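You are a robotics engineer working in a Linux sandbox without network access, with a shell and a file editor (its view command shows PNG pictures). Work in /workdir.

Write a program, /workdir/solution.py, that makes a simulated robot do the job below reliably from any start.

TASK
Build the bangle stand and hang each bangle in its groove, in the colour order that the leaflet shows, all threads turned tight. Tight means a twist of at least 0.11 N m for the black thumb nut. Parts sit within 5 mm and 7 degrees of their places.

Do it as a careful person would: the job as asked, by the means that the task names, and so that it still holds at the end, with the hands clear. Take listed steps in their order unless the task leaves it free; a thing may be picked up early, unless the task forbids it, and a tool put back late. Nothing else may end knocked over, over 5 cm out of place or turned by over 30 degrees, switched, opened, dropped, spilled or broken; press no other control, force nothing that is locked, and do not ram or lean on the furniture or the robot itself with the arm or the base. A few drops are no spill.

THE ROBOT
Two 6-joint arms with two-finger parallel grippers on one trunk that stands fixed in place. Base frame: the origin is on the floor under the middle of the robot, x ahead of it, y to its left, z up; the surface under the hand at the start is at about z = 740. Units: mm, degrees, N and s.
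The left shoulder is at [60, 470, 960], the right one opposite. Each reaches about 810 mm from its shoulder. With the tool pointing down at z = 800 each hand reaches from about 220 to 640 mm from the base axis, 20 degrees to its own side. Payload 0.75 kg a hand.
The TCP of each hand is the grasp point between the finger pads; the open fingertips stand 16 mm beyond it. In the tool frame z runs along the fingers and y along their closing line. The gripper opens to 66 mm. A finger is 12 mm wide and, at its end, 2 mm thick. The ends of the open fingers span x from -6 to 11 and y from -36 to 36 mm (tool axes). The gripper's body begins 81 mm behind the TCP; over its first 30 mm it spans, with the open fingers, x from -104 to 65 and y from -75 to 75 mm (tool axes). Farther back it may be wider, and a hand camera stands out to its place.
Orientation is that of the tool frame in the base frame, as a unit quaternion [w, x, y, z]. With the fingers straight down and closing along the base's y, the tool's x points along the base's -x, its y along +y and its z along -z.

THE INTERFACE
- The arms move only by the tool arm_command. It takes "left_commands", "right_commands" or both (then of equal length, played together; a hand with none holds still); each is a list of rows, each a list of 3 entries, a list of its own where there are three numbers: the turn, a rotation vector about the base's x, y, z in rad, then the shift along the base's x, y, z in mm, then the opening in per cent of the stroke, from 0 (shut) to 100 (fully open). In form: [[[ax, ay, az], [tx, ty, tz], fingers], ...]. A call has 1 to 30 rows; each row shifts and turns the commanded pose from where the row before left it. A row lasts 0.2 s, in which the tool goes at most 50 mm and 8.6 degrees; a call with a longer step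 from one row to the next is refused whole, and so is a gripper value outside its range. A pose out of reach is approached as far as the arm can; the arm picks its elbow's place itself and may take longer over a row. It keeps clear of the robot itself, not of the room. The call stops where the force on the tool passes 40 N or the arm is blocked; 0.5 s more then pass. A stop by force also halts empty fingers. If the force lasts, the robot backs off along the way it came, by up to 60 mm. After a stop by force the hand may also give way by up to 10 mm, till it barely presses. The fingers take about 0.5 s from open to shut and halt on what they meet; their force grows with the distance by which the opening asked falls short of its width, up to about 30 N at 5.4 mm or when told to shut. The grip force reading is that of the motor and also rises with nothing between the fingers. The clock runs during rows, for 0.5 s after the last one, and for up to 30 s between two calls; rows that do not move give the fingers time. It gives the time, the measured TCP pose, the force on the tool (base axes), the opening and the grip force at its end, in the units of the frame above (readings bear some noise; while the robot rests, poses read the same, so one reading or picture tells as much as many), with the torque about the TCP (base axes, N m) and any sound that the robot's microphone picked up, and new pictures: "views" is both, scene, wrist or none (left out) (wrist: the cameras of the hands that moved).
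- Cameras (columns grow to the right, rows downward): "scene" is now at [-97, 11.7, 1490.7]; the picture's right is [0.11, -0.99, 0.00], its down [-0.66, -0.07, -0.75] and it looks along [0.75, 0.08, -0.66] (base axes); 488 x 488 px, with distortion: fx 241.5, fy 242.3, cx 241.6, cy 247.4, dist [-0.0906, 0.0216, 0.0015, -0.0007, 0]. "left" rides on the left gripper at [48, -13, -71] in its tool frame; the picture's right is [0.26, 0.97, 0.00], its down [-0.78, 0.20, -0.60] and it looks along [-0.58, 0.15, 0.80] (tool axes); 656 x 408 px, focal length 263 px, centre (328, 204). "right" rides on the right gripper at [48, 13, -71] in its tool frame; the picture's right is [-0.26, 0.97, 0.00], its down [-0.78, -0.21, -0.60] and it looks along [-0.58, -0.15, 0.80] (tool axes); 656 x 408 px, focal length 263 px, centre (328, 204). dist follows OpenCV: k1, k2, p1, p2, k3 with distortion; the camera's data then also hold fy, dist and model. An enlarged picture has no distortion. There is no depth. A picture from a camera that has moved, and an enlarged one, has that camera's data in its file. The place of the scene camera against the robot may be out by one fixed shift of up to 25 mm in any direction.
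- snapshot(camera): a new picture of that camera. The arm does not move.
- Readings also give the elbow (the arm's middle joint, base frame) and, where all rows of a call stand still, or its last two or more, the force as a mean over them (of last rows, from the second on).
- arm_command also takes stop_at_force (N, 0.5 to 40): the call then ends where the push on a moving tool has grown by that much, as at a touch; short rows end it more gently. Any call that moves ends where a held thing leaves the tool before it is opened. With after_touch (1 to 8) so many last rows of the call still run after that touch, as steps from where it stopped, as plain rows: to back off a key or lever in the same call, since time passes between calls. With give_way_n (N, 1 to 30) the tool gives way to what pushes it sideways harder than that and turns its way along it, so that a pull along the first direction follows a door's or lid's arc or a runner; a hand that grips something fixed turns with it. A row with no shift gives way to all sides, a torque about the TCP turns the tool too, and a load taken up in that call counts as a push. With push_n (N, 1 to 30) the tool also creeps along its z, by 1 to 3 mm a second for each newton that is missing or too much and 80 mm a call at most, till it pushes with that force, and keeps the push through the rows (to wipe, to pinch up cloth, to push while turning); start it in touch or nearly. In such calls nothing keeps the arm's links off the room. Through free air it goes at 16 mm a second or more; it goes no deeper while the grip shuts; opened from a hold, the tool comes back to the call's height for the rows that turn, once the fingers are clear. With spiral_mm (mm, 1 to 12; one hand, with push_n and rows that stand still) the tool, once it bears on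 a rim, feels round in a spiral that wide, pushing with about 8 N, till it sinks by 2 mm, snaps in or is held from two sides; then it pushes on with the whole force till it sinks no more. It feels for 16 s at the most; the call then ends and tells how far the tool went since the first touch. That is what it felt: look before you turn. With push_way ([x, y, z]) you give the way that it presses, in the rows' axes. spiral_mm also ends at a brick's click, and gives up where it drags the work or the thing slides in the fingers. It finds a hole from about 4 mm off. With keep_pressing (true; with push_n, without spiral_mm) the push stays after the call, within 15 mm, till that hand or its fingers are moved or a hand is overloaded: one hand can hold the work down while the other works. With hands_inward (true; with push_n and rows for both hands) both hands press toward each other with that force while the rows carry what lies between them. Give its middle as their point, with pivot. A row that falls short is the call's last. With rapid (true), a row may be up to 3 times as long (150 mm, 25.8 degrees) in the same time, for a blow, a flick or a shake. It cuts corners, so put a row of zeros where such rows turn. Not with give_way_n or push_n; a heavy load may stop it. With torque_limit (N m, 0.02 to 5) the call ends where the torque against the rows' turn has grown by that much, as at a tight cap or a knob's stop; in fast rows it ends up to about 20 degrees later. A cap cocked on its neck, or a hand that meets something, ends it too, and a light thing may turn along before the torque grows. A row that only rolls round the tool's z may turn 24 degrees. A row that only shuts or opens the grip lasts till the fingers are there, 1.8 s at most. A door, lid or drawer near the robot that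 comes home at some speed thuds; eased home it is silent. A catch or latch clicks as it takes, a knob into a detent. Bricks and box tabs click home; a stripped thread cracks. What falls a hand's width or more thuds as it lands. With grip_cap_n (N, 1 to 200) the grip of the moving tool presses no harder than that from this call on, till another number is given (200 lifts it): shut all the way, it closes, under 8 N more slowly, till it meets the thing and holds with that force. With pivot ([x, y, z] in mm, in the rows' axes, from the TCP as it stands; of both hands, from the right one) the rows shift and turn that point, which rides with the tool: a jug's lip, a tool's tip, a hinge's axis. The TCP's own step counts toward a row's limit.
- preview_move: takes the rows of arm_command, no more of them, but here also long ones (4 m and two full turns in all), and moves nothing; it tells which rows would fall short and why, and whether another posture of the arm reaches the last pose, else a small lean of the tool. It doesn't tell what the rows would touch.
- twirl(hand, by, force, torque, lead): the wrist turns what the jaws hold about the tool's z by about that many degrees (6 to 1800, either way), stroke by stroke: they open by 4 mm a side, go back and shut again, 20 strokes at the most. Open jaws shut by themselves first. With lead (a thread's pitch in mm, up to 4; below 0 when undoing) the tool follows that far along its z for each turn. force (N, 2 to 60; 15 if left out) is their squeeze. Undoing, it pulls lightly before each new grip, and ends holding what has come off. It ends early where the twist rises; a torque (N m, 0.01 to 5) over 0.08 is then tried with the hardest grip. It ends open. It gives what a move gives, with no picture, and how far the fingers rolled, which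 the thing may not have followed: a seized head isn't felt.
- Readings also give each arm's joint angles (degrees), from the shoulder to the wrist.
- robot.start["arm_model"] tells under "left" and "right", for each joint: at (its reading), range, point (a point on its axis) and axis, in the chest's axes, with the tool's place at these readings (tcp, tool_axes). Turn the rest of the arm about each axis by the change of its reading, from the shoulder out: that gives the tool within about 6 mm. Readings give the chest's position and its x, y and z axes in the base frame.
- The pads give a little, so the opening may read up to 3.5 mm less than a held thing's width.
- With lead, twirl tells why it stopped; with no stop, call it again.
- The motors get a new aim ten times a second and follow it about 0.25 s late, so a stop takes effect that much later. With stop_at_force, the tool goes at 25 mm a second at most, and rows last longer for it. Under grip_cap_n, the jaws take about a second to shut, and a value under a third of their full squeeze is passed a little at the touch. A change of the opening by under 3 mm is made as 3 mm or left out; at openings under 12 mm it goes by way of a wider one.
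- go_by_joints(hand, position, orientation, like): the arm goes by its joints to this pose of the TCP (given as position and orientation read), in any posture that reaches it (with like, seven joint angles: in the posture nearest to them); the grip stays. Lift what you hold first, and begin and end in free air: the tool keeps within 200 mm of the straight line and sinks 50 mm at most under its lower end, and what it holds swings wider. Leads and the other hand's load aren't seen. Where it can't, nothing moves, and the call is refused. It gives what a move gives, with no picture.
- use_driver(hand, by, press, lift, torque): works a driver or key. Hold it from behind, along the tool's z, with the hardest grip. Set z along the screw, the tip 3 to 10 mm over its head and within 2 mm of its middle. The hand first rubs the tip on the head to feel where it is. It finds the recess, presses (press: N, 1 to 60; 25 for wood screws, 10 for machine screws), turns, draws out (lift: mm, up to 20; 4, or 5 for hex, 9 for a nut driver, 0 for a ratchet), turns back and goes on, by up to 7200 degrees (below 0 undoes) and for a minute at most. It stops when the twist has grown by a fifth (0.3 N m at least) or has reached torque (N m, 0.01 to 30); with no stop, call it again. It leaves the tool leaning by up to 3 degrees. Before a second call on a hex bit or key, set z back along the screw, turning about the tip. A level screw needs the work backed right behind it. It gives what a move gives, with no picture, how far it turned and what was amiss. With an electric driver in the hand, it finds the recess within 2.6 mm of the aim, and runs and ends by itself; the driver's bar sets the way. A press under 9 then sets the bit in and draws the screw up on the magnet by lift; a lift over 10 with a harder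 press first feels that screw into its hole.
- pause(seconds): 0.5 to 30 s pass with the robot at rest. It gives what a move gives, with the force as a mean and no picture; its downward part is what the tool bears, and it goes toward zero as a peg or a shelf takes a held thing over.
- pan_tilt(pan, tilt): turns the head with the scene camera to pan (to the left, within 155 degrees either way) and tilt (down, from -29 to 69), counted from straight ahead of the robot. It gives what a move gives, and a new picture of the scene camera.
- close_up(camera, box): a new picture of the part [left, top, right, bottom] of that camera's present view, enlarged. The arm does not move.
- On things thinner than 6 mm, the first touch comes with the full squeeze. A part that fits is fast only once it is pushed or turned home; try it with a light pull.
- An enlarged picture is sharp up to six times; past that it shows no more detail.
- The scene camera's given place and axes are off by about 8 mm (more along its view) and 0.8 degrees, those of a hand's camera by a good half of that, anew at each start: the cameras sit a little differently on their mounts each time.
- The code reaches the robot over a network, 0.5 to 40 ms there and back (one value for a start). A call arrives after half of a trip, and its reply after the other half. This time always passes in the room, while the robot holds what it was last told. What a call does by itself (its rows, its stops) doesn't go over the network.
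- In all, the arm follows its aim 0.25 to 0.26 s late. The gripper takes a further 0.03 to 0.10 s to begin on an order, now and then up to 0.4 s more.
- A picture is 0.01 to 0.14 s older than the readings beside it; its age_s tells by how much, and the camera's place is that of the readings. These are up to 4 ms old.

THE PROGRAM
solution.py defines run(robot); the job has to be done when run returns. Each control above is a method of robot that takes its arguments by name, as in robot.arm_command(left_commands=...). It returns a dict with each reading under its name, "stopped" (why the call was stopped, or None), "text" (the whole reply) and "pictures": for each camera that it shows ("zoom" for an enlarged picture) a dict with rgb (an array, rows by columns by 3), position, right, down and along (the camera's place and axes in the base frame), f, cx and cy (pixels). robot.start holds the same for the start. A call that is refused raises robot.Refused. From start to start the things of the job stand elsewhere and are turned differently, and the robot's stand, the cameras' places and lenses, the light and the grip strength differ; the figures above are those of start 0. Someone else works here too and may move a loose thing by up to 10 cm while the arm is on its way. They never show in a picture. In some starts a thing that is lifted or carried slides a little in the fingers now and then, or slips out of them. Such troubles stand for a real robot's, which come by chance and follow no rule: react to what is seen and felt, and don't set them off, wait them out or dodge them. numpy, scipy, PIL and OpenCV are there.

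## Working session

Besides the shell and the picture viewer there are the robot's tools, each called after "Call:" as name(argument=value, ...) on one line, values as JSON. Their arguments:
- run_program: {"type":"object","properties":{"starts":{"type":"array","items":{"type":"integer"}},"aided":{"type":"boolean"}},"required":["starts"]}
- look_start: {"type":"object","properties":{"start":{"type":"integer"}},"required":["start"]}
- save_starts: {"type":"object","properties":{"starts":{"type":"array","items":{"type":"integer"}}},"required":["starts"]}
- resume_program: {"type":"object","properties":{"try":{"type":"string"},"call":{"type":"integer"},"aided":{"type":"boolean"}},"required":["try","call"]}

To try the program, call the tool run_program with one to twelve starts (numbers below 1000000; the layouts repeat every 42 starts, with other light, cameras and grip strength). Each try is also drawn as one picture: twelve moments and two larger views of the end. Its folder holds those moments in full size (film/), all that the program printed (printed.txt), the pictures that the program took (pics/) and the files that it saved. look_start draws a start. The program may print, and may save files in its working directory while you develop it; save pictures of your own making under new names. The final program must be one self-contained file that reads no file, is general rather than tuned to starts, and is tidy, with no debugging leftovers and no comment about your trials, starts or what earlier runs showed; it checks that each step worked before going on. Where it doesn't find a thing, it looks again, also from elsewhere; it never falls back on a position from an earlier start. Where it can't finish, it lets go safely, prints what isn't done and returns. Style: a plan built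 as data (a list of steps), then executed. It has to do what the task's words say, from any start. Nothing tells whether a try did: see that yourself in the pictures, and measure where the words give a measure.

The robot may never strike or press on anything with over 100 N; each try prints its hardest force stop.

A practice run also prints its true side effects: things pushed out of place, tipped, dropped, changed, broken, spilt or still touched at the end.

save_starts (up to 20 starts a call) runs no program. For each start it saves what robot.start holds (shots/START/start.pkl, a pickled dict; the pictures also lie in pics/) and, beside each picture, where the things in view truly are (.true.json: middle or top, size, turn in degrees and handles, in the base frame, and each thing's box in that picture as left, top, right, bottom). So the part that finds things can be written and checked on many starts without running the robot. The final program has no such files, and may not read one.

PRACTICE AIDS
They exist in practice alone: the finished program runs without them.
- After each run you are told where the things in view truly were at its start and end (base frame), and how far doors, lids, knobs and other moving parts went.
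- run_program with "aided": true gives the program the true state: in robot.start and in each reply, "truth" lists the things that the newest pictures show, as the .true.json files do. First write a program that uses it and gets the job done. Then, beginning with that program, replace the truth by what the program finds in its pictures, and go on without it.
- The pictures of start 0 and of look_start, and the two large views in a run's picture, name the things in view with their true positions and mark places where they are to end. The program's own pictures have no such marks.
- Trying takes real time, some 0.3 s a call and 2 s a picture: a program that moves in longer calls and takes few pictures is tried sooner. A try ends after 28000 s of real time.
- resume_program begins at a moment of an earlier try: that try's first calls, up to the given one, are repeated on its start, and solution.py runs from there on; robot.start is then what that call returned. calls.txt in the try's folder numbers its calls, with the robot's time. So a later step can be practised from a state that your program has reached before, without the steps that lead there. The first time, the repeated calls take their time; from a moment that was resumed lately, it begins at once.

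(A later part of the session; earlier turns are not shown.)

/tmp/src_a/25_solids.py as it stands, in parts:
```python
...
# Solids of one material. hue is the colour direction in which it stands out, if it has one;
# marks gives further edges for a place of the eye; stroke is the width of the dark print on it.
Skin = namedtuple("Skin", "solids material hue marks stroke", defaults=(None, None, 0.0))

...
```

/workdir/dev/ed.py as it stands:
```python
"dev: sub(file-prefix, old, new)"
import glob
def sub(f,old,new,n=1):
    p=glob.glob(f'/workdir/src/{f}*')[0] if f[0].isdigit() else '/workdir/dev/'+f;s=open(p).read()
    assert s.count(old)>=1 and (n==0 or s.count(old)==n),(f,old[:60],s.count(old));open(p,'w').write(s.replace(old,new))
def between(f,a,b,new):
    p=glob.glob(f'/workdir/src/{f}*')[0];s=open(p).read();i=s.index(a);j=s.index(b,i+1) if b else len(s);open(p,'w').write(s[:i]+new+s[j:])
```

```bash
cd /workdir/dev && python - <<'E'
from ed import *
sub('25','''# marks gives further edges for a place of the eye; stroke is the width of the dark print on it.
Skin = namedtuple("Skin", "solids material hue marks stroke", defaults=(None, None, 0.0))''','''# marks gives further edges for a place of the eye; stroke is the width of the dark print on it;
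# rim is a looser test of its material, for the pixels just inside an edge.
Skin = namedtuple("Skin", "solids material hue marks stroke rim", defaults=(None, None, 0.0, None))''')
E
cd ..; cat src/10_geometry.py src/25_solids.py
```

```text
"""Builds the bangle stand and hangs the bangles, by sight, with two soft arms."""

from collections import namedtuple
from contextlib import suppress
from functools import cached_property, lru_cache
from itertools import combinations, islice, product, takewhile

import cv2
import numpy as np
from scipy import ndimage
from scipy.linalg import block_diag
from scipy.optimize import linear_sum_assignment
from scipy.spatial.transform import Rotation

# ---------------------------------------------------------------- geometry

EX, EY, EZ = np.eye(3)
IDENTITY = np.eye(4)
rad, deg, norm = np.radians, np.degrees, np.linalg.norm


class Trouble(Exception):
    """A step did not work out."""


def rot(vector):
    return Rotation.from_rotvec(vector).as_matrix()


def rotvec(matrix):
    return Rotation.from_matrix(matrix[:3, :3]).as_rotvec()


def frame(turn=None, place=None):
    out = IDENTITY.copy()
    if turn is not None:
        out[:3, :3] = turn
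    if place is not None:
        out[:3, 3] = place
    return out


def spin(axis, angle):
    """The matrix that turns about a coordinate axis (0, 1 or 2)."""
    out, i, j = IDENTITY[:3, :3].copy(), (axis + 1) % 3, (axis + 2) % 3
    out[i, i] = out[j, j] = np.cos(angle)
    out[j, i] = np.sin(angle)
    out[i, j] = -out[j, i]
    return out


def shift(x=0.0, y=0.0, z=0.0):
    return frame(None, [x, y, z])


def turned(x=0.0, y=0.0, z=0.0):
    return frame(spin(2, rad(z)) @ spin(1, rad(y)) @ spin(0, rad(x)))


def level(place, yaw=0.0):
    return frame(spin(2, rad(yaw)), place)


def tool_pose(place, yaw=0.0, tilt=0.0):
    """Fingers down, camera facing yaw, the fingers then swung that way by tilt."""
    return frame(spin(2, rad(yaw)) @ spin(1, np.pi - rad(tilt)), place)


def inv(pose):
    return frame(pose[:3, :3].T, -pose[:3, :3].T @ pose[:3, 3])


def put(pose, points):
    return np.asarray(points, float) @ pose[:3, :3].T + pose[:3, 3]


def unit(vectors):
    vectors = np.asarray(vectors, float)
    return vectors / np.maximum(norm(vectors, axis=-1, keepdims=True), 1e-12)


def yaw_of(vector):
    return deg(np.arctan2(vector[1], vector[0]))


def heading(yaw):
    return np.array([np.cos(rad(yaw)), np.sin(rad(yaw)), 0.0])


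def wrap(angle):
    return (angle + 180) % 360 - 180


def angle_between(a, b):
    return deg(np.arccos(np.clip(unit(a) @ unit(b), -1, 1)))


def turn_about(point, vector):
    turn = rot(vector)
    return frame(turn, point - turn @ point)


def twist(motion, point):
    """A rigid motion as its rotation vector and the shift of one point."""
    return np.r_[rotvec(motion), put(motion, point) - point]


def apart(a, b):
    """How far two poses are from each other, in mm and in degrees."""
    return norm(a[:3, 3] - b[:3, 3]), deg(norm(rotvec(a @ inv(b))))


def near(a, b, distance, angle):
    return (np.less(apart(a, b), (distance, angle))).all()


def blend(a, b, share):
    return frame(rot(share * rotvec(b @ inv(a))) @ a[:3, :3], a[:3, 3] + share * (b[:3, 3] - a[:3, 3]))


def spread(turn, move, axes=IDENTITY):
    """The covariance of a twist, from deviations in degrees and mm along the axes of a frame."""
    deviations = np.r_[rad(np.broadcast_to(turn, 3)), np.broadcast_to(move, 3)]
    root = np.kron(np.eye(2), axes[:3, :3]) * deviations
    return root @ root.T


def first(item):
    return item[0]


# ------------------------------------------------------------------ solids

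# How an edge looks: the outline of a material, a crease in it, or the lip of a dark hole.
OUTLINE, CREASE, LIP = range(3)
GRAIN = 7.0      # the spacing of the surface points by which clearance is judged


def edge_rows(points, along, outward, kind):
    count = len(points)
    return np.c_[points, np.broadcast_to(along, (count, 3)), np.broadcast_to(outward, (count, 3)),
                 np.broadcast_to(kind, count)]


def stations(start, end, step):
    count = max(2, int(norm(np.subtract(end, start)) / step))
    return start + np.subtract(end, start) * ((np.arange(count) + 0.5) / count)[:, None]


def facing_edges(rows, eye):
    """Of rows [point, along, normal, normal], the edges that can be seen, as outlines or creases."""
    sight = unit(eye - rows[:, :3])
    one, two = (sight * rows[:, 6:9]).sum(1), (sight * rows[:, 9:12]).sum(1)
    low, high = np.minimum(one, two), np.maximum(one, two)
    kind = np.where(low > 0.04, CREASE, OUTLINE)
    return edge_rows(rows[:, :3], rows[:, 3:6], rows[:, 6:9] + rows[:, 9:12], kind)[high > 0.04]


def slab(start, way, limit):
    """The stretch of lines start + t * way for which all their components stay under the limit."""
    way = np.where(np.abs(way) < 1e-9, 1e-9, way)
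    t = (limit - start) / way
    return np.where(way < 0, t, 0).max(-1).clip(0), np.where(way > 0, t, 1).min(-1).clip(None, 1)


def convex_mask(pixels, size):
    corners = cv2.convexHull(np.round(np.clip(pixels, -3000, 3000) * 8).astype(np.int32))
    return cv2.fillConvexPoly(np.zeros(size[::-1], np.uint8), corners, 1, shift=3)


class Block:
    """A solid between two level rectangles, each given as (x from, x to, y from, y to, z)."""

    FACES = [(0, 1, 2, 3), (4, 5, 6, 7)] + [(i, (i + 1) % 4, (i + 1) % 4 + 4, i + 4) for i in range(4)]

    def __init__(self, bottom, top, step=3.0, open_ends=()):
        self.step, self.open_ends = step, open_ends
        self.corners = np.array([[r[i], r[j], r[4]] for r in (bottom, top)
                                 for i, j in ((0, 2), (1, 2), (1, 3), (0, 3))], float)
        self.quads = quads = self.corners[np.array(self.FACES)]
        normals = unit(np.cross(quads[:, 2] - quads[:, 0], quads[:, 3] - quads[:, 1]))
        self.normals = normals * np.sign(((quads.mean(1) - self.corners.mean(0)) * normals).sum(1))[:, None]
        self.limits = (self.normals * quads[:, 0]).sum(1)

    @cached_property
    def rows(self):
        rows = []
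        for a, b in combinations(range(6), 2):
            ends = self.corners[sorted(set(self.FACES[a]) & set(self.FACES[b]))]
            if len(ends) and a not in self.open_ends:
                points = stations(*ends, self.step)
                rows.append(np.c_[points, np.tile(np.r_[unit(ends[1] - ends[0]), self.normals[a], self.normals[b]],
                                                  (len(points), 1))])
        return np.vstack(rows)

    @cached_property
    def points(self):
        """Points on the faces; on broad faces, only along their sides."""
        faces = []
        for a, b, c, d in self.quads:
            counts = [int(norm(side) / GRAIN) + 2 for side in (b - a, d - a)]
            grid = np.linspace(np.linspace(a, b, counts[0]), np.linspace(d, c, counts[0]), counts[1])
            faces += [grid[[0, -1]], grid[:, [0, -1]]] if min(counts) > 12 else [grid]
        return np.unique(np.vstack([face.reshape(-1, 3) for face in faces]).round(1), axis=0)

    def edges(self, eye):
        return facing_edges(self.rows, eye)

    def hides(self, points, ends, grow=-0.15):
        enter, leave = slab(points @ self.normals.T, (ends - points) @ self.normals.T, self.limits + grow)
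        return leave > enter

    def gap(self, points):
        return (self.normals @ points.T - self.limits[:, None]).max(0)

    def mask(self, project, size):
        return convex_mask(project(self.corners), size)


def box(length, width, low, high, step=3.0, x=0.0, y=0.0):
    sides = (x - length / 2, x + length / 2, y - width / 2, y + width / 2)
    return Block(sides + (low,), sides + (high,), step)


class Tube:
    """A cylinder along one coordinate axis, with or without a bore. rims tells which ends show as edges."""

    def __init__(self, radius, low, high, bore=0.0, axis=2, step=3.0, rims=(-1, 1)):
        self.radius, self.low, self.high, self.bore, self.step = radius, low, high, bore, step
        self.axis, self.index = np.eye(3)[axis], axis
        out = self.spokes(step)
        self.rows = np.vstack([np.zeros((0, 12))] + [
            np.c_[r * out + z * self.axis, np.cross(self.axis, out), sign * out, np.tile(end * self.axis, (len(out), 1))]
            for r, sign in ((radius, 1), (bore, -1)) for z, end in ((low, -1), (high, 1)) if r and end in rims])
        self.corners = np.vstack([radius * out + z * self.axis for z in (low, high)])
        self.points = np.vstack([r * self.spokes(GRAIN) + z * self.axis for r in (radius, bore or radius / 2)
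                                 for z in np.linspace(low, high, int((high - low) / GRAIN) + 2 if r == radius else 2)])

    def spokes(self, step):
        angles = np.linspace(0, 2 * np.pi, max(12, int(2 * np.pi * self.radius / step)), endpoint=False)
        return np.roll(np.c_[0 * angles, np.cos(angles), np.sin(angles)], self.index, 1)

    def flat(self, vectors):
        return vectors * (1 - self.axis)

    def edges(self, eye):
        rows, toward = [facing_edges(self.rows, eye)], self.flat(eye)
        if norm(toward) > 1.05 * self.radius:
            line = stations(self.low * self.axis, self.high * self.axis, self.step)
            for side in (-1, 1):
                out = spin(self.index, side * np.arccos(self.radius / norm(toward))) @ unit(toward)
                rows.append(edge_rows(line + self.radius * out, self.axis, out, OUTLINE))
        rows = np.vstack(rows)
        return rows[~self.hides(rows[:, :3], eye)] if self.bore else rows

    def hides(self, points, ends, grow=-0.15):
        both, way = np.array([self.axis, -self.axis]).T, ends - points
        enter, leave = slab(points @ both, way @ both, np.array([self.high, -self.low]) + grow)
        start, way = self.flat(points), self.flat(way)
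        square = np.maximum((way ** 2).sum(-1), 1e-9)
        middle = -(start * way).sum(-1) / square
        nearest = norm(start + middle[..., None] * way, axis=-1)
        outer, inner = (np.sqrt(np.maximum(r ** 2 - nearest ** 2, 0) / square)
                        for r in (self.radius + grow, max(self.bore - grow, 0) * (self.bore > 0)))
        enter, leave = np.maximum(enter, middle - outer), np.minimum(leave, middle + outer)
        return (leave > enter) & ((enter < middle - inner) | (leave > middle + inner))

    def gap(self, points):
        along, out = points @ self.axis, norm(self.flat(points), axis=-1)
        return np.max([along - self.high, self.low - along, out - self.radius,
                       self.bore - out if self.bore else out - self.radius], axis=0)

    def mask(self, project, size):
        mask = convex_mask(project(self.corners), size)
        if self.bore:
            front, back = (convex_mask(project(self.bore * self.spokes(self.step) + z * self.axis), size)
                           for z in (self.low, self.high))
            mask &= 1 - (front & back)
        return mask


def hole_lips(centre, width, step=3.0):
    rows = []
    for (along, across), side in product(((EX, EY), (EY, EX)), (-1, 1)):
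        middle = np.array(centre) + side * across * width / 2
        rows.append(edge_rows(stations(middle - 0.4 * width * along, middle + 0.4 * width * along, step),
                              along, -side * across, LIP))
    return np.vstack(rows)


# Solids of one material. hue is the colour direction in which it stands out, if it has one;
# marks gives further edges for a place of the eye; stroke is the width of the dark print on it;
# rim is a looser test of its material, for the pixels just inside an edge.
Skin = namedtuple("Skin", "solids material hue marks stroke rim", defaults=(None, None, 0.0, None))


class Shape:
    """A body made of skins. hull is a plainer form of it, by which it hides and touches other things."""

    def __init__(self, *skins, hull=None):
        self.skins = skins
        self.solids = [solid for skin in skins for solid in skin.solids] or hull
        self.hull = hull or self.solids
        self.corners = np.vstack([solid.corners for solid in self.hull])
        self.middle = (self.corners.min(0) + self.corners.max(0)) / 2
        self.radius = norm(self.corners - self.middle, axis=1).max()

    @cached_property
    def points(self):
        return np.vstack([solid.points for solid in self.solids])

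    def edges(self, skin, eye):
        """The edges of one skin that the body itself does not hide."""
        groups = [solid.edges(eye) for solid in skin.solids]
        rows = np.vstack(groups)
        points, keep = rows[:, :3] + 0.4 * unit(eye - rows[:, :3]), np.ones(len(rows), bool)
        for solid in self.solids:
            own = np.repeat([solid is owner for owner in skin.solids], [len(group) for group in groups])
            keep &= own | ~solid.hides(points, eye)
        return np.vstack([rows[keep]] + ([skin.marks(eye)] if skin.marks else []))

    def hides(self, points, ends, grow=-0.15):
        return np.any([solid.hides(points, ends, grow) for solid in self.hull], axis=0)

    def gap(self, points):
        return min(solid.gap(points).min() for solid in self.hull)


def mask_of(solids, pose, project, size):
    return np.bitwise_or.reduce([solid.mask(lambda points: project(put(pose, points)), size) for solid in solids])
```

```bash
cd /workdir; cat src/30_vision.py
```

```text
# ------------------------------------------------------------------ vision

EXACT = spread(1e-3, 1e-2)
WOOD_HUE, DARK_HUE = np.array([1.0, 0.0, -1.0]), np.full(3, -0.5)


def camera_pose(picture):
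    u, _, vt = np.linalg.svd(np.array([picture["right"], picture["down"], picture["along"]]).T)
    return frame(u @ vt, picture["position"])


def white_point(rgb):
    pixels = rgb[::4, ::4].reshape(-1, 3).astype(float)
    light = pixels.mean(1)
    plain = (light > 90) & (pixels.max(1) < 250) & (np.ptp(pixels, axis=1) < 0.25 * light)
    return np.median(pixels[plain] / light[plain, None], axis=0) if plain.sum() > 100 else np.ones(3)


def sample(image, pixels):
    grid = pixels.reshape(pixels.shape[0], -1, 2).astype(np.float32)
    out = cv2.remap(image, grid[..., 0], grid[..., 1], cv2.INTER_LINEAR, borderMode=cv2.BORDER_REPLICATE)
    return out.reshape(pixels.shape[:-1] + image.shape[2:])


def plane_points(pose, half, step):
    """A grid on the x-y plane of a frame, with its rows along y."""
    x, y = np.meshgrid(*(np.arange(-int(h / step), int(h / step) + 1) * step for h in np.broadcast_to(half, 2)))
    return put(pose, np.stack([x, y, 0 * x], -1))


class View:
    """A picture without distortion, white balanced. slack is the covariance of its camera's pose."""

    def __init__(self, picture, pose, white):
        self.pose, self.f, self.slack = pose, picture["f"], EXACT
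        self.centre = np.array([picture["cx"], picture["cy"]]) - 0.5
        self.image = cv2.GaussianBlur((picture["rgb"] / white).astype(np.float32), (0, 0), 0.7)
        self.size = np.array(self.image.shape[1::-1])
        self.blind, self.cleaned = np.zeros(self.image.shape[:2], np.uint8), {0: self.image}

    @property
    def eye(self):
        return self.pose[:3, 3]

    def without_print(self, radius):
        """The picture with thin dark strokes wiped out."""
        if radius not in self.cleaned:
            self.cleaned[radius] = cv2.morphologyEx(self.image, cv2.MORPH_CLOSE, np.ones((2 * radius + 1,) * 2))
        return self.cleaned[radius]

    def depth(self, points):
        return (np.asarray(points) - self.eye) @ self.pose[:3, 2]

    def project(self, points):
        local = put(inv(self.pose), points)
        return self.centre + self.f * local[..., :2] / np.maximum(local[..., 2:], 1e-3)

    def rays(self, pixels):
        flat = (np.asarray(pixels, float) - self.centre) / self.f
        return np.concatenate([flat, np.ones(flat.shape[:-1] + (1,))], -1) @ self.pose[:3, :3].T

    def onto(self, points, height):
        """Where the lines of sight through these points cross a level plane."""
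        rays = points - self.eye
        return self.eye + rays * (height - self.eye[2]) / np.minimum(rays[..., 2:], -1)

    def shows(self, pixels, margin=3):
        inside = ((pixels >= margin) & (pixels <= self.size - 1 - margin)).all(-1)
        index = np.clip(np.round(pixels), 0, self.size - 1).astype(int)
        return inside & (self.blind[index[..., 1], index[..., 0]] == 0)

    def cover(self, shape, pose, grow):
        """Mark as blind what a shape hides."""
        ray = put(pose, shape.middle) - self.eye
        span = np.arcsin(min(1.0, shape.radius / norm(ray))) + np.arctan(norm(self.size) / 2 / self.f)
        if angle_between(ray, self.rays(self.size / 2)) > deg(span) + 5:
            return
        columns, rows = np.meshgrid(np.arange(1.5, self.size[0], 4), np.arange(1.5, self.size[1], 4))
        ends = put(inv(pose), self.eye + 3000 * self.rays(np.stack([columns, rows], -1)))
        hidden = shape.hides(ends, put(inv(pose), self.eye), grow).astype(np.uint8)
        self.blind |= cv2.resize(hidden, tuple(self.size), interpolation=cv2.INTER_NEAREST)

    def plan(self, pose, half, step):
        """The picture as it falls on the x-y plane of a frame, and where it is valid."""
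        pixels = self.project(plane_points(pose, half, step))
        return sample(self.image, pixels), self.shows(pixels)

    def overlaps(self, shape, pose, other, place):
        """Whether two shapes may overlap in this view."""
        rays = [put(pose, shape.middle) - self.eye, put(place, other.middle) - self.eye]
        spans = [np.arcsin(min(1.0, body.radius / norm(ray))) for body, ray in zip((shape, other), rays)]
        return angle_between(*rays) < deg(sum(spans))


def edge_peaks(view, skin, points, along, outward, kind, reach):
    """For each model edge point, the picture edge found along its normal within reach pixels."""
    pixel = view.project(points)
    tangent = unit(view.project(points + 0.1 * along) - pixel)
    normal = tangent[:, ::-1] * [-1, 1]
    normal *= np.where(((view.project(points + 0.1 * outward) - pixel) * normal).sum(1) < 0, -1, 1)[:, None]
    step = 0.5 if reach <= 6 else 1.0
    offsets = np.arange(-reach - 4, reach + 4.01, step)
    grid = (pixel[:, None, None] + offsets[None, :, None, None] * normal[:, None, None]
            + np.array([-1.5, 0, 1.5])[None, None, :, None] * tangent[:, None, None])
    colour = sample(view.without_print(round(skin.stroke * view.f / view.depth(points[0]) / 2)), grid).mean(2)

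    def beside(values, pixels):
        return np.roll(values, -int(pixels / step), axis=1)

    drop = beside(colour, -1) - beside(colour, 1)
    inner, outer, matter = beside(colour, -3), beside(colour, 3), (skin.rim or skin.material)(colour)
    own, other = beside(matter, -3), beside(matter, 3)
    if skin.hue is None:
        outline, differs = 0.5 * norm(drop, axis=-1), ~other | (norm(outer - inner, axis=-1) > 30)
    else:
        outline, differs = drop @ skin.hue, outer @ skin.hue < inner @ skin.hue - 0.4 * np.abs(inner @ skin.hue)
    kind = kind[:, None]
    strength = np.choose(kind, [outline, 0.5 * np.abs(drop.mean(-1)), 0.5 * drop.mean(-1)])
    creased = (own | other) & (np.abs(offsets) < 3) if skin.hue is None else own & other
    fits = np.choose(kind, [own & differs, creased, own & (outer.mean(-1) < 0.75 * inner.mean(-1))])
    peak = (strength >= beside(strength, step)) & (strength > beside(strength, -step)) & (strength > 3)
    score = np.where(peak & fits & (np.abs(offsets) <= reach),
                     np.minimum(strength, 25) * np.exp(-0.5 * (offsets / reach) ** 2), 0)
    row, best = np.arange(len(points)), score.argmax(1)
    before, here, after = (strength[row, best + i] for i in (-1, 0, 1))
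    fine = np.clip(0.5 * (before - after) / np.minimum(before - 2 * here + after, -1e-6), -1, 1)
    found = pixel + (offsets[best] + step * fine)[:, None] * normal
    return found, normal, (score[row, best] > 0) & view.shows(found)


def visible_edges(shape, skin, pose, view, others, margin):
    rows = shape.edges(skin, put(inv(pose), view.eye))
    points = put(pose, rows[:, :3])
    keep = (view.depth(points) > 20) & view.shows(view.project(points), -margin)
    rows, points = rows[keep], points[keep]
    keep, sight = np.ones(len(rows), bool), unit(points - view.eye)
    for other, place in others:
        if view.overlaps(shape, pose, other, place):
            back = inv(place)
            keep &= ~other.hides(put(back, points - 2 * sight), put(back, view.eye), 0.7)
            if other.skins and other.skins[0].material is skin.material:
                for solid in other.skins[0].solids:
                    before = solid.hides(put(back, points), put(back, points + 600 * sight))
                    rows[before & (rows[:, 9] == OUTLINE), 9] = CREASE
    return rows[keep]


class Guess:
    """A shape at a supposed pose. doubt is the covariance of its twist about a point.

    After a match, share tells how much of its visible outline was found, and count at how many edge points.
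    """

    def __init__(self, shape, pose, doubt, about=None):
        self.shape, self.start, self.doubt, self.motion = shape, pose, doubt, IDENTITY
        self.about = pose[:3, 3] if about is None else about
        self.share, self.count, self.info = 0.0, 0, None

    @property
    def pose(self):
        return self.motion @ self.start

    def fit(self, views, others=(), reaches=(12, 6, 3, 2)):
        match([self], views, others, reaches)
        return self


def best_fit(guesses, enough):
    """The first guess that has this share of its outline, else the one with most edge points."""
    tried = []
    for guess in guesses:
        if guess.share >= enough:
            return guess
        tried.append(guess)
    return max(tried, key=lambda guess: guess.count)


def traces(guesses, view, drift, others, reach):
    """The picture edges near those of the guessed shapes; reach is in units of at least a pixel and half a mm."""
    for number, guess in enumerate(guesses):
        pose = drift @ guess.pose
        grain = np.clip(view.f / max(view.depth(put(pose, guess.shape.middle)), 50) / 2, 1, 3)
        pixels = max(3, round(reach * grain))
        around = [(shape, drift @ place)
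                  for shape, place in list(others) + [(g.shape, g.pose) for g in guesses if g is not guess]]
        for skin in guess.shape.skins:
            rows = visible_edges(guess.shape, skin, pose, view, around, pixels - 6)
            if len(rows):
                turn, kind = pose[:3, :3].T, rows[:, 9].astype(int)
                found, normal, good = edge_peaks(view, skin, put(pose, rows[:, :3]), rows[:, 3:6] @ turn,
                                                 rows[:, 6:9] @ turn, kind, pixels)
                yield number, rows[good, :3], kind[good], found[good], normal[good] / grain, ((kind == OUTLINE).sum(), len(kind))


def match(guesses, views, others=(), reaches=(12, 6, 3, 2)):
    """Move the guesses, and the views within their slack, till the shapes' edges lie on those in the pictures.

    others are (shape, pose) pairs that may be in the way. Returns, for each view, the motion that takes true
    places to where that view shows them.
    """
    drifts = [Guess(None, IDENTITY, view.slack, guesses[0].about) for view in views]
    unknowns = guesses + drifts
    prior = block_diag(*[np.linalg.inv(unknown.doubt) for unknown in unknowns])
    for reach in reaches:
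        seen = [(index, view, trace) for index, (view, drift) in enumerate(zip(views, drifts), len(guesses))
                for trace in traces(guesses, view, drift.motion, others, reach)]
        for step in range(5):
            scale, tally = max(0.5, 0.5 * reach * 0.6 ** step), np.zeros((len(guesses), 4), int)
            centres = [put(unknown.motion, unknown.about) for unknown in unknowns]
            info = np.zeros_like(prior)
            push = -prior @ np.concatenate([twist(unknown.motion, unknown.about) for unknown in unknowns])
            for index, view, (number, points, kind, found, normal, totals) in seen:
                points = put(unknowns[index].motion @ guesses[number].pose, points)
                local = put(inv(view.pose), points)
                miss = ((found - view.project(points)) * normal).sum(1)
                slope = np.c_[normal, -(normal * local[:, :2]).sum(1) / local[:, 2]] * view.f / local[:, 2:]
                slope = slope @ view.pose[:3, :3].T
                slope = np.hstack([np.c_[np.cross(points - centres[i], slope), slope] for i in (number, index)])
                weight = np.where(kind == LIP, 0.3, 1) / (1 + (miss / scale) ** 2) ** 2 / max(1, scale) ** 2
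                used = np.r_[6 * number:6 * number + 6, 6 * index:6 * index + 6]
                info[np.ix_(used, used)] += slope.T @ (slope * weight[:, None])
                push[used] += slope.T @ (weight * miss)
                close = np.abs(miss) < 1.5
                tally[number] += close.sum(), (close & (kind == OUTLINE)).sum(), *totals
            changes = np.linalg.solve(info + prior, push).reshape(-1, 6)
            for unknown, centre, change in zip(unknowns, centres, changes):
                unknown.motion = frame(None, change[3:]) @ turn_about(centre, change[:3]) @ unknown.motion
    for number, (guess, (count, hits, outlines, edges)) in enumerate(zip(guesses, tally)):
        guess.count, guess.share = count, max(hits / max(outlines, 12), count / max(edges, 12))
        guess.info = info[6 * number:6 * number + 6, 6 * number:6 * number + 6]
    return [drift.motion for drift in drifts]


def slide_onto(shape, pose, view, reach):
    """The pose swung about the camera so that the shape covers most of its material, within reach pixels."""
    shrink, skin = max(1.0, reach / 20), shape.skins[0]
    size = (view.size / shrink).astype(int)
    mask = mask_of(skin.solids, pose, lambda points: view.project(points) / shrink, size)
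    template = 2.0 * mask - cv2.dilate(mask, np.ones((11, 11), np.uint8))
    score = np.where(skin.material(view.image), 1.0, np.where(view.image.mean(-1) > 60, -1.0, 0)) * (view.blind == 0)
    pad = int(reach / shrink)
    score = np.pad(cv2.resize(score, tuple(size), interpolation=cv2.INTER_AREA), pad)
    fits = cv2.matchTemplate(score.astype(np.float32), template.astype(np.float32), cv2.TM_CCORR)
    fits *= 1 - 0.03 * (np.mgrid[-1:1:fits.shape[0] * 1j, -1:1:fits.shape[1] * 1j] ** 2).sum(0)
    moved = (np.array(cv2.minMaxLoc(fits)[3]) - pad) * shrink
    middle = np.argwhere(mask).mean(0)[::-1] * shrink if mask.any() else view.centre
    return turn_about(view.eye, np.cross(unit(view.rays(middle)), unit(view.rays(middle + moved)))) @ pose


def evidence(view, skin, others, distance):
    """A map of a skin's material: 1 where it shows, 0 where it does not, between where known things may hide it."""
    shown, hidden = skin.material(view.image) & (view.blind == 0), view.blind > 0
    if skin.hue is DARK_HUE:
        grey, size = view.image.mean(-1), int(min(36 * view.f / distance, 250))
        shown &= grey < 0.48 * cv2.blur(cv2.morphologyEx(grey, cv2.MORPH_CLOSE, np.ones((size, size))), (size, size))
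    for shape, pose in others:
        if shape.skins and view.depth(put(pose, shape.corners)).min() > 20:
            hidden |= mask_of(shape.solids, pose, view.project, view.size) > 0
            for theirs in shape.skins:
                if theirs.material is skin.material:
                    shown &= cv2.dilate(mask_of(theirs.solids, pose, view.project, view.size), np.ones((5, 5))) == 0
    return np.where(shown, 1.0, 0.4 * hidden).astype(np.float32)


def templates(shape, pose, view, centre, step):
    """For each skin, its picture on the level plane through centre, less a band around the whole shape."""
    half = int(np.abs(view.onto(put(pose, shape.corners), centre[2]) - centre).max().clip(0, 300) / step) + 7
    masks = [mask_of(skin.solids, pose, lambda points: (view.onto(points, centre[2]) - centre)[:, :2] / step + half,
                     [2 * half + 1] * 2) for skin in shape.skins]
    whole = np.bitwise_or.reduce(masks)
    band = cv2.dilate(whole, cv2.getStructuringElement(cv2.MORPH_ELLIPSE, (9, 9))) - whole
    insides = [mask * (np.sum(masks, axis=0) == 1) for mask in masks]
    areas = np.array([max(inside.sum(), 1) for inside in insides], float)
    return [(np.sqrt(area) / np.sqrt(areas).sum() * (inside / area - band / max(band.sum(), 1))).astype(np.float32)
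            for inside, area in zip(insides, areas)]


def likeness(view, shape, poses, others=()):
    """For each pose, how much more of the shape's materials shows inside its outline than around it."""
    maps, scores = [evidence(view, skin, others, view.depth(poses[0][:3, 3])) for skin in shape.skins], []
    for pose in poses:
        centre = put(pose, shape.middle)
        patterns = templates(shape, pose, view, centre, 1.0)
        pixels = view.project(plane_points(level(centre), len(patterns[0]) // 2, 1.0))
        scores.append(sum((sample(image, pixels) * pattern).sum() for image, pattern in zip(maps, patterns)))
    return np.array(scores)


def hollowness(view, shape, pose):
    """Above zero if the picture is dark where the shape has a hole, and below if it is not."""
    marks = shape.skins[0].marks
    lips = marks(put(inv(pose), view.eye))[:, :3] if marks else []
    if not len(lips):
        return 0.0
    middle = lips.mean(0)
    inside, around = (np.median(sample(view.image, view.project(put(pose, middle + size * (lips - middle)))))
                      for size in (0.5, 2.0))
    return 0.75 - min(inside / max(around, 1), 1)


def search(view, shape, rests, centre, reach, others=(), count=3):
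    """Where a shape may lie on the level through centre and within reach of it: (likeness, pose), best first.

    A rest is a way to lie, as a pose over the support and the turns about the vertical that are worth trying.
    """
    maps = [evidence(view, skin, others, norm(centre - view.eye)) for skin in shape.skins]
    step, peaks = float(np.clip(shape.radius / 20, 1, 2.5)), []
    for rest, yaws in rests:
        middle = put(rest, shape.middle)
        tiles = int(reach * np.ptp(put(rest, shape.corners)[:, 2]) / (9 * norm(centre - view.eye))) + 1
        half = reach / tiles
        border = int(1.5 * shape.radius / step) + 8
        for x, y in product(np.linspace(half - reach, reach - half, tiles), repeat=2):
            spot = centre + [x, y, middle[2]]
            points = plane_points(level(spot), half + border * step, step)
            pixels, inner = view.project(points), np.s_[border:-border, border:-border]
            plans = [np.where(view.shows(pixels, 0), sample(image, pixels), np.float32(0.4)) for image in maps]
            if max(plan.max() for plan in plans) < 0.9:
                continue
            poses = [level(spot, yaw) @ shift(*-middle) @ rest for yaw in yaws]
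            scores = np.array([sum(cv2.filter2D(plan, -1, pattern)[inner] for plan, pattern
                                   in zip(plans, templates(shape, pose, view, spot, step))) for pose in poses])
            best = scores.max(0)
            for row, column in np.argwhere((best > 0.2) & (best == cv2.dilate(best, np.ones((15, 15))))):
                pose = shift(*points[inner][row, column] - spot) @ poses[scores[:, row, column].argmax()]
                peaks.append((float(best[row, column]), pose))
    return sorted(peaks, key=first, reverse=True)[:count]


def find_rectangle(view, material, half, inner, outer, around, reach, step, yaws):
    """How well and where a level rectangle fits near a pose; its material reaches inner mm in from its sides."""
    size = int((norm(half) + outer) / step) + 1
    points = plane_points(around, np.add(reach, size * step), step)
    pixels, best = view.project(points), (-np.inf, None)
    shown = (material(sample(view.image, pixels)) & view.shows(pixels)).astype(np.float32)
    for yaw in yaws:
        beyond = (np.abs(plane_points(turned(z=-yaw), size * step + 0.1, step)[..., :2]) - half).max(-1)
        inside = (beyond < 0) & (beyond >= -inner)
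        band = (beyond < outer) & (beyond >= -inner - outer) & ~inside
        template = (inside / inside.sum() - band / band.sum()).astype(np.float32)
        _, score, _, (column, row) = cv2.minMaxLoc(cv2.matchTemplate(shown, template, cv2.TM_CCORR))
        best = max(best, (score, level(points[row + size, column + size], yaw_of(around[:3, 0]) + yaw)), key=first)
    return best


def find_line(view, around, half, yaws, response):
    """The frame, turned about a pose, along whose y axis a response of the picture is strongest, and that strength."""
    best = (-np.inf, None)
    for yaw in yaws:
        pose = around @ turned(z=yaw)
        colour, valid = view.plan(pose, half, 2.0)
        strength = np.median(response(colour.mean(-1)) * valid, axis=0)[5:-5]
        best = max(best, (strength.max(), pose @ shift(x=2.0 * strength.argmax() + 10 - half[0])), key=first)
    return best
```

```bash
cd /workdir; cat src/40_parts.py src/80_plan.py
```

```text
# ------------------------------------------------------------------- parts

TABLE, TRAY_FLOOR, FOOT_TOP, WALL_Y = 740.0, 748.0, 764.0, -610.0
FINGERTIP, PAD_X = 16.0, 2.7


def hsv(colour):
    return np.moveaxis(cv2.cvtColor(colour.astype(np.float32), cv2.COLOR_RGB2HSV), -1, 0)


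def paint(hue, width, least, most=1.01, darkest=30):
    """The test for a colour: its hue within a width, and its saturation within bounds."""
    def material(colour):
        own, saturation, value = hsv(colour)
        return (np.abs(wrap(own - hue)) < width) & (saturation > least) & (saturation < most) & (value > darkest)
    return material


def is_black(colour):
    return colour.max(-1) < 80


def is_dark(colour):
    return colour.max(-1) < 125


def is_white(colour):
    return (colour.min(-1) > 100) & (colour.min(-1) > 0.9 * colour.max(-1))


def is_steel(colour):
    return colour[..., 0] - colour[..., 2] < 0.14 * colour.max(-1)


is_wood, is_velvet = paint(31, 17, 0.22, 0.68), paint(262, 26, 0.09, 0.32)
is_cream = paint(45, 32, 0.04, 0.26, 75)
BANGLE_PAINT = {"red": paint(1, 11, 0.45), "orange": paint(24, 11, 0.66), "yellow": paint(49, 11, 0.62),
                "green": paint(115, 28, 0.33), "teal": paint(179, 20, 0.33), "blue": paint(224, 18, 0.38),
                "purple": paint(275, 22, 0.35), "pink": paint(333, 15, 0.25), "white": is_white, "black": is_black}


def finger(side, width, reach):
    """The last stretch of a finger, in the tool's frame."""
    inner = side * width / 2
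    return Block((-2.35 - 0.32 * reach, 7.75 + 0.2 * reach, inner + side * 0.083 * reach,
                  inner + side * (1.6 + 0.435 * reach), FINGERTIP - reach),
                 (-2.35, 7.75, inner, inner + side * 1.6, FINGERTIP), reach / 16, open_ends=[0])


@lru_cache(maxsize=None)
def fingers(width):
    roots = [Block((-24, 28, side * (width / 2 + 4), side * (width / 2 + 28), -81),
                   (-18, 25, side * (width / 2 + 3), side * (width / 2 + 22), -24)) for side in (-1, 1)]
    return Shape(Skin([finger(side, width, 56) for side in (-1, 1)] + roots, is_black))


# The rest of a hand: the fingers' rail, the wrist, the motor and the camera.
PALM = {hand: Shape(Skin([box(36, 152, -88, -62), box(68, 50, -200, -85, x=-4), box(71, 44, -128, -86, x=-70.5),
                          box(51, 28, -86, -60, x=40.5, y=13 * side)], is_black)) for hand, side in SIDE.items()}
ARM_LINK = Shape(Skin([Tube(32, -20, 300, step=8)], is_black))

# Fixtures. A tray's frame is the middle of its floor, x away from the robot.
TRAY_HALF = np.array([130.5, 110.5])
TRAY = Shape(hull=[box(*2 * TRAY_HALF, -8, 0)])
POST_HOLDER = Shape(Skin([box(32, 190, 0, 24, x=102)], is_black))
POST_SLOTS = [shift(102, y, 2) for y in (-68, 0, 68)]
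RACK = Shape(hull=[box(40, 200, 0, 16, x=x) for x in (11, -81)])
RACK_SLOTS = [shift(x, y, 29) for x in (11, -81) for y in range(-84, 85, 42)]
SIGN_HOLDER = Shape(Skin([box(22, 82, 0, 12, x=102, y=-62)], is_wood, WOOD_HUE))
SIGN_SLOTS = [shift(102, -62, 2)]
LEAFLET = Shape(hull=[Block((0, 150, -220, 220, 0), (76, 78, -220, 220, 297))])

# The foot's frame: the middle of its top face, x from the sign's slot toward the tall post's hole.
HOLE_X = {"short": -64.0, "middling": 16.0, "tall": 96.0}
SLOT_X, HOLE_DEPTH, SLOT_DEPTH = -105.0, 18.0, 9.0
FOOT_HALF = np.array([120.0, 80.0])
FOOT_LIPS = np.vstack([hole_lips([x, 0, -1.2], 16.4) for x in HOLE_X.values()])
FOOT = Shape(Skin([box(*2 * FOOT_HALF, -21, 0, 4.0)], is_wood, WOOD_HUE, lambda eye: FOOT_LIPS))

POST_LENGTH = {"short": 102.0, "middling": 152.0, "tall": 202.0}
TENON, STUD, HUB, THREAD = 30.0, 14.0, 32.0, 6.0
ROLL_HALF = {"long": 105.0, "short": 67.0}
INNER, OUTER = 43.0, 81.0
HUB_LIPS = np.vstack([hole_lips([0, 0, side * 14.8], 10.4, 2.0) for side in (1, -1)])
BANGLE_RADIUS, BANGLE_BORE, GROOVE_RADIUS = 29.75, 25.0, 12.5

# What there is to know of a kind of part. lift is how far it has to rise out of its holder. gates are the heights
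# over its place at which it enters something, and stop is the one at which pushing ends. flip turns it into the
# other pose that looks most like its own. A round part has an axis.
Kind = namedtuple("Kind", "shape grasps symmetries rests lift gates stop flip axis", defaults=((), 0.0, None, None))

# A grasp: the tool's pose in the part's frame once it is held, what the gripper then reads, how wide it opens
# around the part, and a lean that the tool may have while taking it.
Grasp = namedtuple("Grasp", "cost pose width opening lean", defaults=(IDENTITY,))


def pinch(point, yaw, tilt, depth):
    """The tool's pose whose fingertips reach this deep past a point."""
    return tool_pose(point, yaw, tilt) @ shift(-PAD_X, 0, depth - FINGERTIP)


def rest(height, period, step, **turns):
    return shift(z=height) @ turned(**turns), np.arange(0, period, step)


def post_kind(length):
    """The frame is the middle of the lower end. Above the shoulder come the tenon and the stud."""
    shoulder = length - STUD - TENON
    shape = Shape(Skin([box(16, 16, 0, shoulder), box(10, 10, shoulder, shoulder + TENON - 1.2, 2.0)], is_wood, WOOD_HUE),
                  Skin([Tube(3, length - STUD, length - 0.8, step=1.0, rims=())], is_steel, -WOOD_HUE))
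    grasps = [Grasp(0, pinch([0, 0, shoulder - 10], 0, tilt, 5), 15.0, 30) for tilt in range(-70, 71, 10)]
    return Kind(shape, grasps, [turned(z=yaw) for yaw in range(0, 360, 90)],
                [rest(0, 90, 15), rest(8, 360, 5, x=90)], 40, [HOLE_DEPTH])


def roll_kind(half):
    """The frame is the middle of the hub, y along the roll and z along the hub's hole."""
    bounds = [HUB / 2] + [y + side * 10.5 for y in (INNER, OUTER) if y < half for side in (-1, 1)] + [half - 3.5, half]
    radii = [15, GROOVE_RADIUS] * (len(bounds) // 2 - 1) + [15, 11]
    velvet = [Tube(radius, *sorted([side * start, side * end]), axis=1, rims=[side] * (end > half - 4))
              for radius, start, end in zip(radii, bounds, bounds[1:]) for side in (-1, 1)]
    hub = box(HUB, HUB, -HUB / 2, HUB / 2, 2.0)
    shape = Shape(Skin([hub], is_wood, WOOD_HUE, lambda eye: HUB_LIPS[HUB_LIPS[:, 2] * unit(eye)[2] > 6]),
                  Skin(velvet, is_velvet, rim=paint(305, 68, 0.05, 0.3, 15)), hull=[hub, Tube(15, -half, half, axis=1)])
    grasps = [Grasp(cost, pinch([0, 0, height], 90, tilt, 6), 31.2, opening)
              for tilt in range(-50, 51, 5) for cost, height, opening in ((0, 3, 46), (1.5, 10, 40))]
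    grasps += [Grasp(6, turned(y=roll) @ pinch([0, y, 0], 90, tilt, 5), 29.0, 42)
               for y in (-25, 25) for roll in range(-90, 91, 15) for tilt in (-20, 0, 20)]
    return Kind(shape, grasps, [turned(y=over, z=yaw) for over in (0, 180) for yaw in (0, 180)],
                [rest(HUB / 2, 180, 5)], 55, [TENON + STUD, TENON], flip=turned(y=90))


def nut_kind():
    """The frame is the middle of the knurled head, z away from the collar."""
    shape = Shape(Skin([Tube(10.8, -5, 5, step=1.5), Tube(7.5, -9, -5, step=1.5)], is_black, DARK_HUE))
    grasps = [Grasp(cost, pinch([0, 0, height], 0, tilt, 4), 20.4, opening)
              for tilt in range(-140, 141, 5) for cost, height, opening in ((0, 0, 33), (1.5, 2, 28), (4, 5, 28))]
    faces = [shift(z=-2) @ turned(x=x) @ pinch([0, 0, 0], 0, 0, 3) for x in (-90, 90)]
    grasps += [Grasp(4, pose, 13.2, 25) for pose in faces]
    grasps += [Grasp(6, pose, 13.2, 28, turn_about(PAD_X * EX, rad(lean) * EZ)) for pose in faces for lean in (-14, 14)]
    return Kind(shape, grasps, [turned(z=yaw) for yaw in range(0, 360, 8)],
                [rest(9, 1, 1), rest(10.8, 360, 15, x=90), rest(5, 1, 1, x=180)], 45, [STUD - 2], THREAD,
                shift(z=-2) @ turned(x=180) @ shift(z=2), EZ)


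def sign_kind():
    """The frame is the middle of the lower edge, with the print toward -x."""
    grasps = [Grasp((lean / 8) ** 2, pinch([0, 0, 39], yaw, tilt, 5), 3.0, 22,
                    turn_about([0, 0, FINGERTIP - 5], rad(lean) * EX))
              for yaw in (-90, 90) for tilt in range(-45, 46, 15) for lean in range(-24, 25, 4)]
    return Kind(Shape(Skin([box(4, 66, 0, 44, 2.0)], is_cream, stroke=2.5)), grasps, [IDENTITY],
                [rest(0, 180, 6), rest(2, 180, 6, y=90)], 30, [SLOT_DEPTH])


def bangle_kind(material):
    """The frame is the middle of the ring, y along its axis. It is held by its faces, or lying flat by its wall."""
    wall = (BANGLE_RADIUS + BANGLE_BORE) / 2
    grasps = [Grasp(0, pinch([0, 0, wall], 0, 0, 4.5), 11.2, 25)]
    grasps += [Grasp(2, turned(x=90) @ pinch([0, wall, 2], 0, tilt, 3), 4.0, 18) for tilt in (-50, -40, 40, 50)]
    ring = Tube(BANGLE_RADIUS, -6, 6, BANGLE_BORE, axis=1)
    return Kind(Shape(Skin([ring], material, DARK_HUE if material is is_black else None)), grasps,
                [turned(y=roll) @ turned(z=yaw) for roll in range(0, 360, 8) for yaw in (0, 180)],
                [rest(BANGLE_RADIUS, 180, 10), rest(6, 1, 1, x=90)], 45, axis=EY)


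def foot_kind():
    """It is too heavy to carry about. It is slid, pinched between an end face and the nearest hole."""
    grasps = [Grasp(cost + (tilt / 40) ** 2, pinch([x, 0, 0], yaw, tilt, 7 - abs(tilt) / 20), width, width + 13)
              for x, width, cost in ((-96.1, 46.8, 0), (112.1, 14.8, 0.5))
              for yaw in (-90, 90) for tilt in range(-30, 31, 15)]
    return Kind(FOOT, grasps, [IDENTITY], [], 0)


def likest(kind, pose, wanted):
    """Of the poses in which a part looks as it does in this one, the nearest to the one wanted."""
    pose = max((pose @ symmetry for symmetry in kind.symmetries), key=lambda twin: (twin * wanted)[:3, :3].sum())
    return pose if kind.axis is None else pose @ frame(rot(kind.axis * (kind.axis @ rotvec(inv(pose) @ wanted))))


KINDS = {"foot": foot_kind(), "sign": sign_kind(), "nut": nut_kind(),
         **{f"{size} post": post_kind(length) for size, length in POST_LENGTH.items()},
         **{f"{size} roll": roll_kind(half) for size, half in ROLL_HALF.items()},
         **{f"{colour} bangle": bangle_kind(material) for colour, material in BANGLE_PAINT.items()}}

# The leaflet. Each tier has a post, a roll, and bangles in the grooves from the viewer's left to right.
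GROOVES = (OUTER, INNER, -INNER, -OUTER)
TIERS = {"low": ("short", "long", ("red", "orange", "yellow", "green")),
         "middle": ("middling", "long", ("teal", "blue", "purple", "pink")),
         "top": ("tall", "short", (None, "white", "black", None))}

# A place takes a kind of part, at an offset from the part in another place.
Place = namedtuple("Place", "part parent offset")
PLACES = {
    "sign": Place("sign", "foot", shift(SLOT_X, 0, -SLOT_DEPTH)),
    **{f"{post} post": Place(f"{post} post", "foot", shift(HOLE_X[post], 0, -HOLE_DEPTH))
       for post, _, _ in TIERS.values()},
    **{f"{tier} roll": Place(f"{roll} roll", f"{post} post", shift(z=POST_LENGTH[post] - STUD - TENON + HUB / 2))
       for tier, (post, roll, _) in TIERS.items()},
    **{f"{tier} nut": Place("nut", f"{post} post", shift(z=POST_LENGTH[post] - 3))
       for tier, (post, _, _) in reversed(TIERS.items())},
    **{f"{colour} bangle": Place(f"{colour} bangle", f"{tier} roll", shift(0, y, GROOVE_RADIUS - BANGLE_BORE))
       for distance in (INNER, OUTER) for tier, (_, _, colours) in TIERS.items()
       for colour, y in zip(colours, GROOVES) if colour and abs(y) == distance},
}
HOVER = 20.0     # how far a part waits before the place where it goes in or on


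def on_foot(name):
    """The pose of a place in the foot's frame."""
    return IDENTITY if name == "foot" else on_foot(PLACES[name].parent) @ PLACES[name].offset


def way_in(name):
    """In a place's own frame, where the part's way ends while it is held, and where that way begins."""
    place = PLACES[name]
    kind = KINDS[place.part]
    if kind.gates:
        return kind.stop * EZ, (kind.gates[0] + HOVER) * EZ
    groove, end = place.offset[1, 3], KINDS[PLACES[place.parent].part].shape.corners[:, 1].max()
    centred = (BANGLE_BORE - GROOVE_RADIUS + 1.5) * EZ
    return centred, centred + (np.sign(groove) * (end + HOVER + 2) - groove) * EY


# ---------------------------------------------------------------- the plan

Step = namedtuple("Step", "title action arguments", defaults=((),))
ATTEMPTS = 5


def steps_for(name):
    yield Step(f"put the {name} in its place", mount, (name,))
    if PLACES[name].part == "nut":
        yield Step(f"turn the {name} tight", tighten, (name,))


PLAN = [
    Step("take the hands out of the view", clear_view),
    Step("find the foot", level_head),
    Step("find the parts", survey),
    *[Step(f"calibrate the {hand} arm", calibrate, (hand,)) for hand in SIDE],
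    Step("set the foot where both arms reach it", bring_foot),
    *[step for name in PLACES for step in steps_for(name)],
    Step("check the stand", review),
]
LAST_STEP = Step("take the hands away", rest_hands)


def carry_out(bench, step, refused):
    """Try a step till it has worked. Returns whether it has."""
    for attempt in range(ATTEMPTS):
        try:
            if attempt:
                recover(bench)
            step.action(bench, *step.arguments)
            return True
        except (Trouble, refused) as trouble:
            print(f"Trying to {step.title}: {trouble}")
    return False


def run(robot):
    bench, steps = Bench(robot), list(PLAN)
    while steps and carry_out(bench, steps[0], robot.Refused):
        steps.pop(0)
    with suppress(Trouble, robot.Refused):
        recover(bench)
    if not carry_out(bench, LAST_STEP, robot.Refused):
        steps.append(LAST_STEP)
    print("Not done: " + "; ".join(step.title for step in steps) if steps else "The stand is built and the bangles hang.")
```

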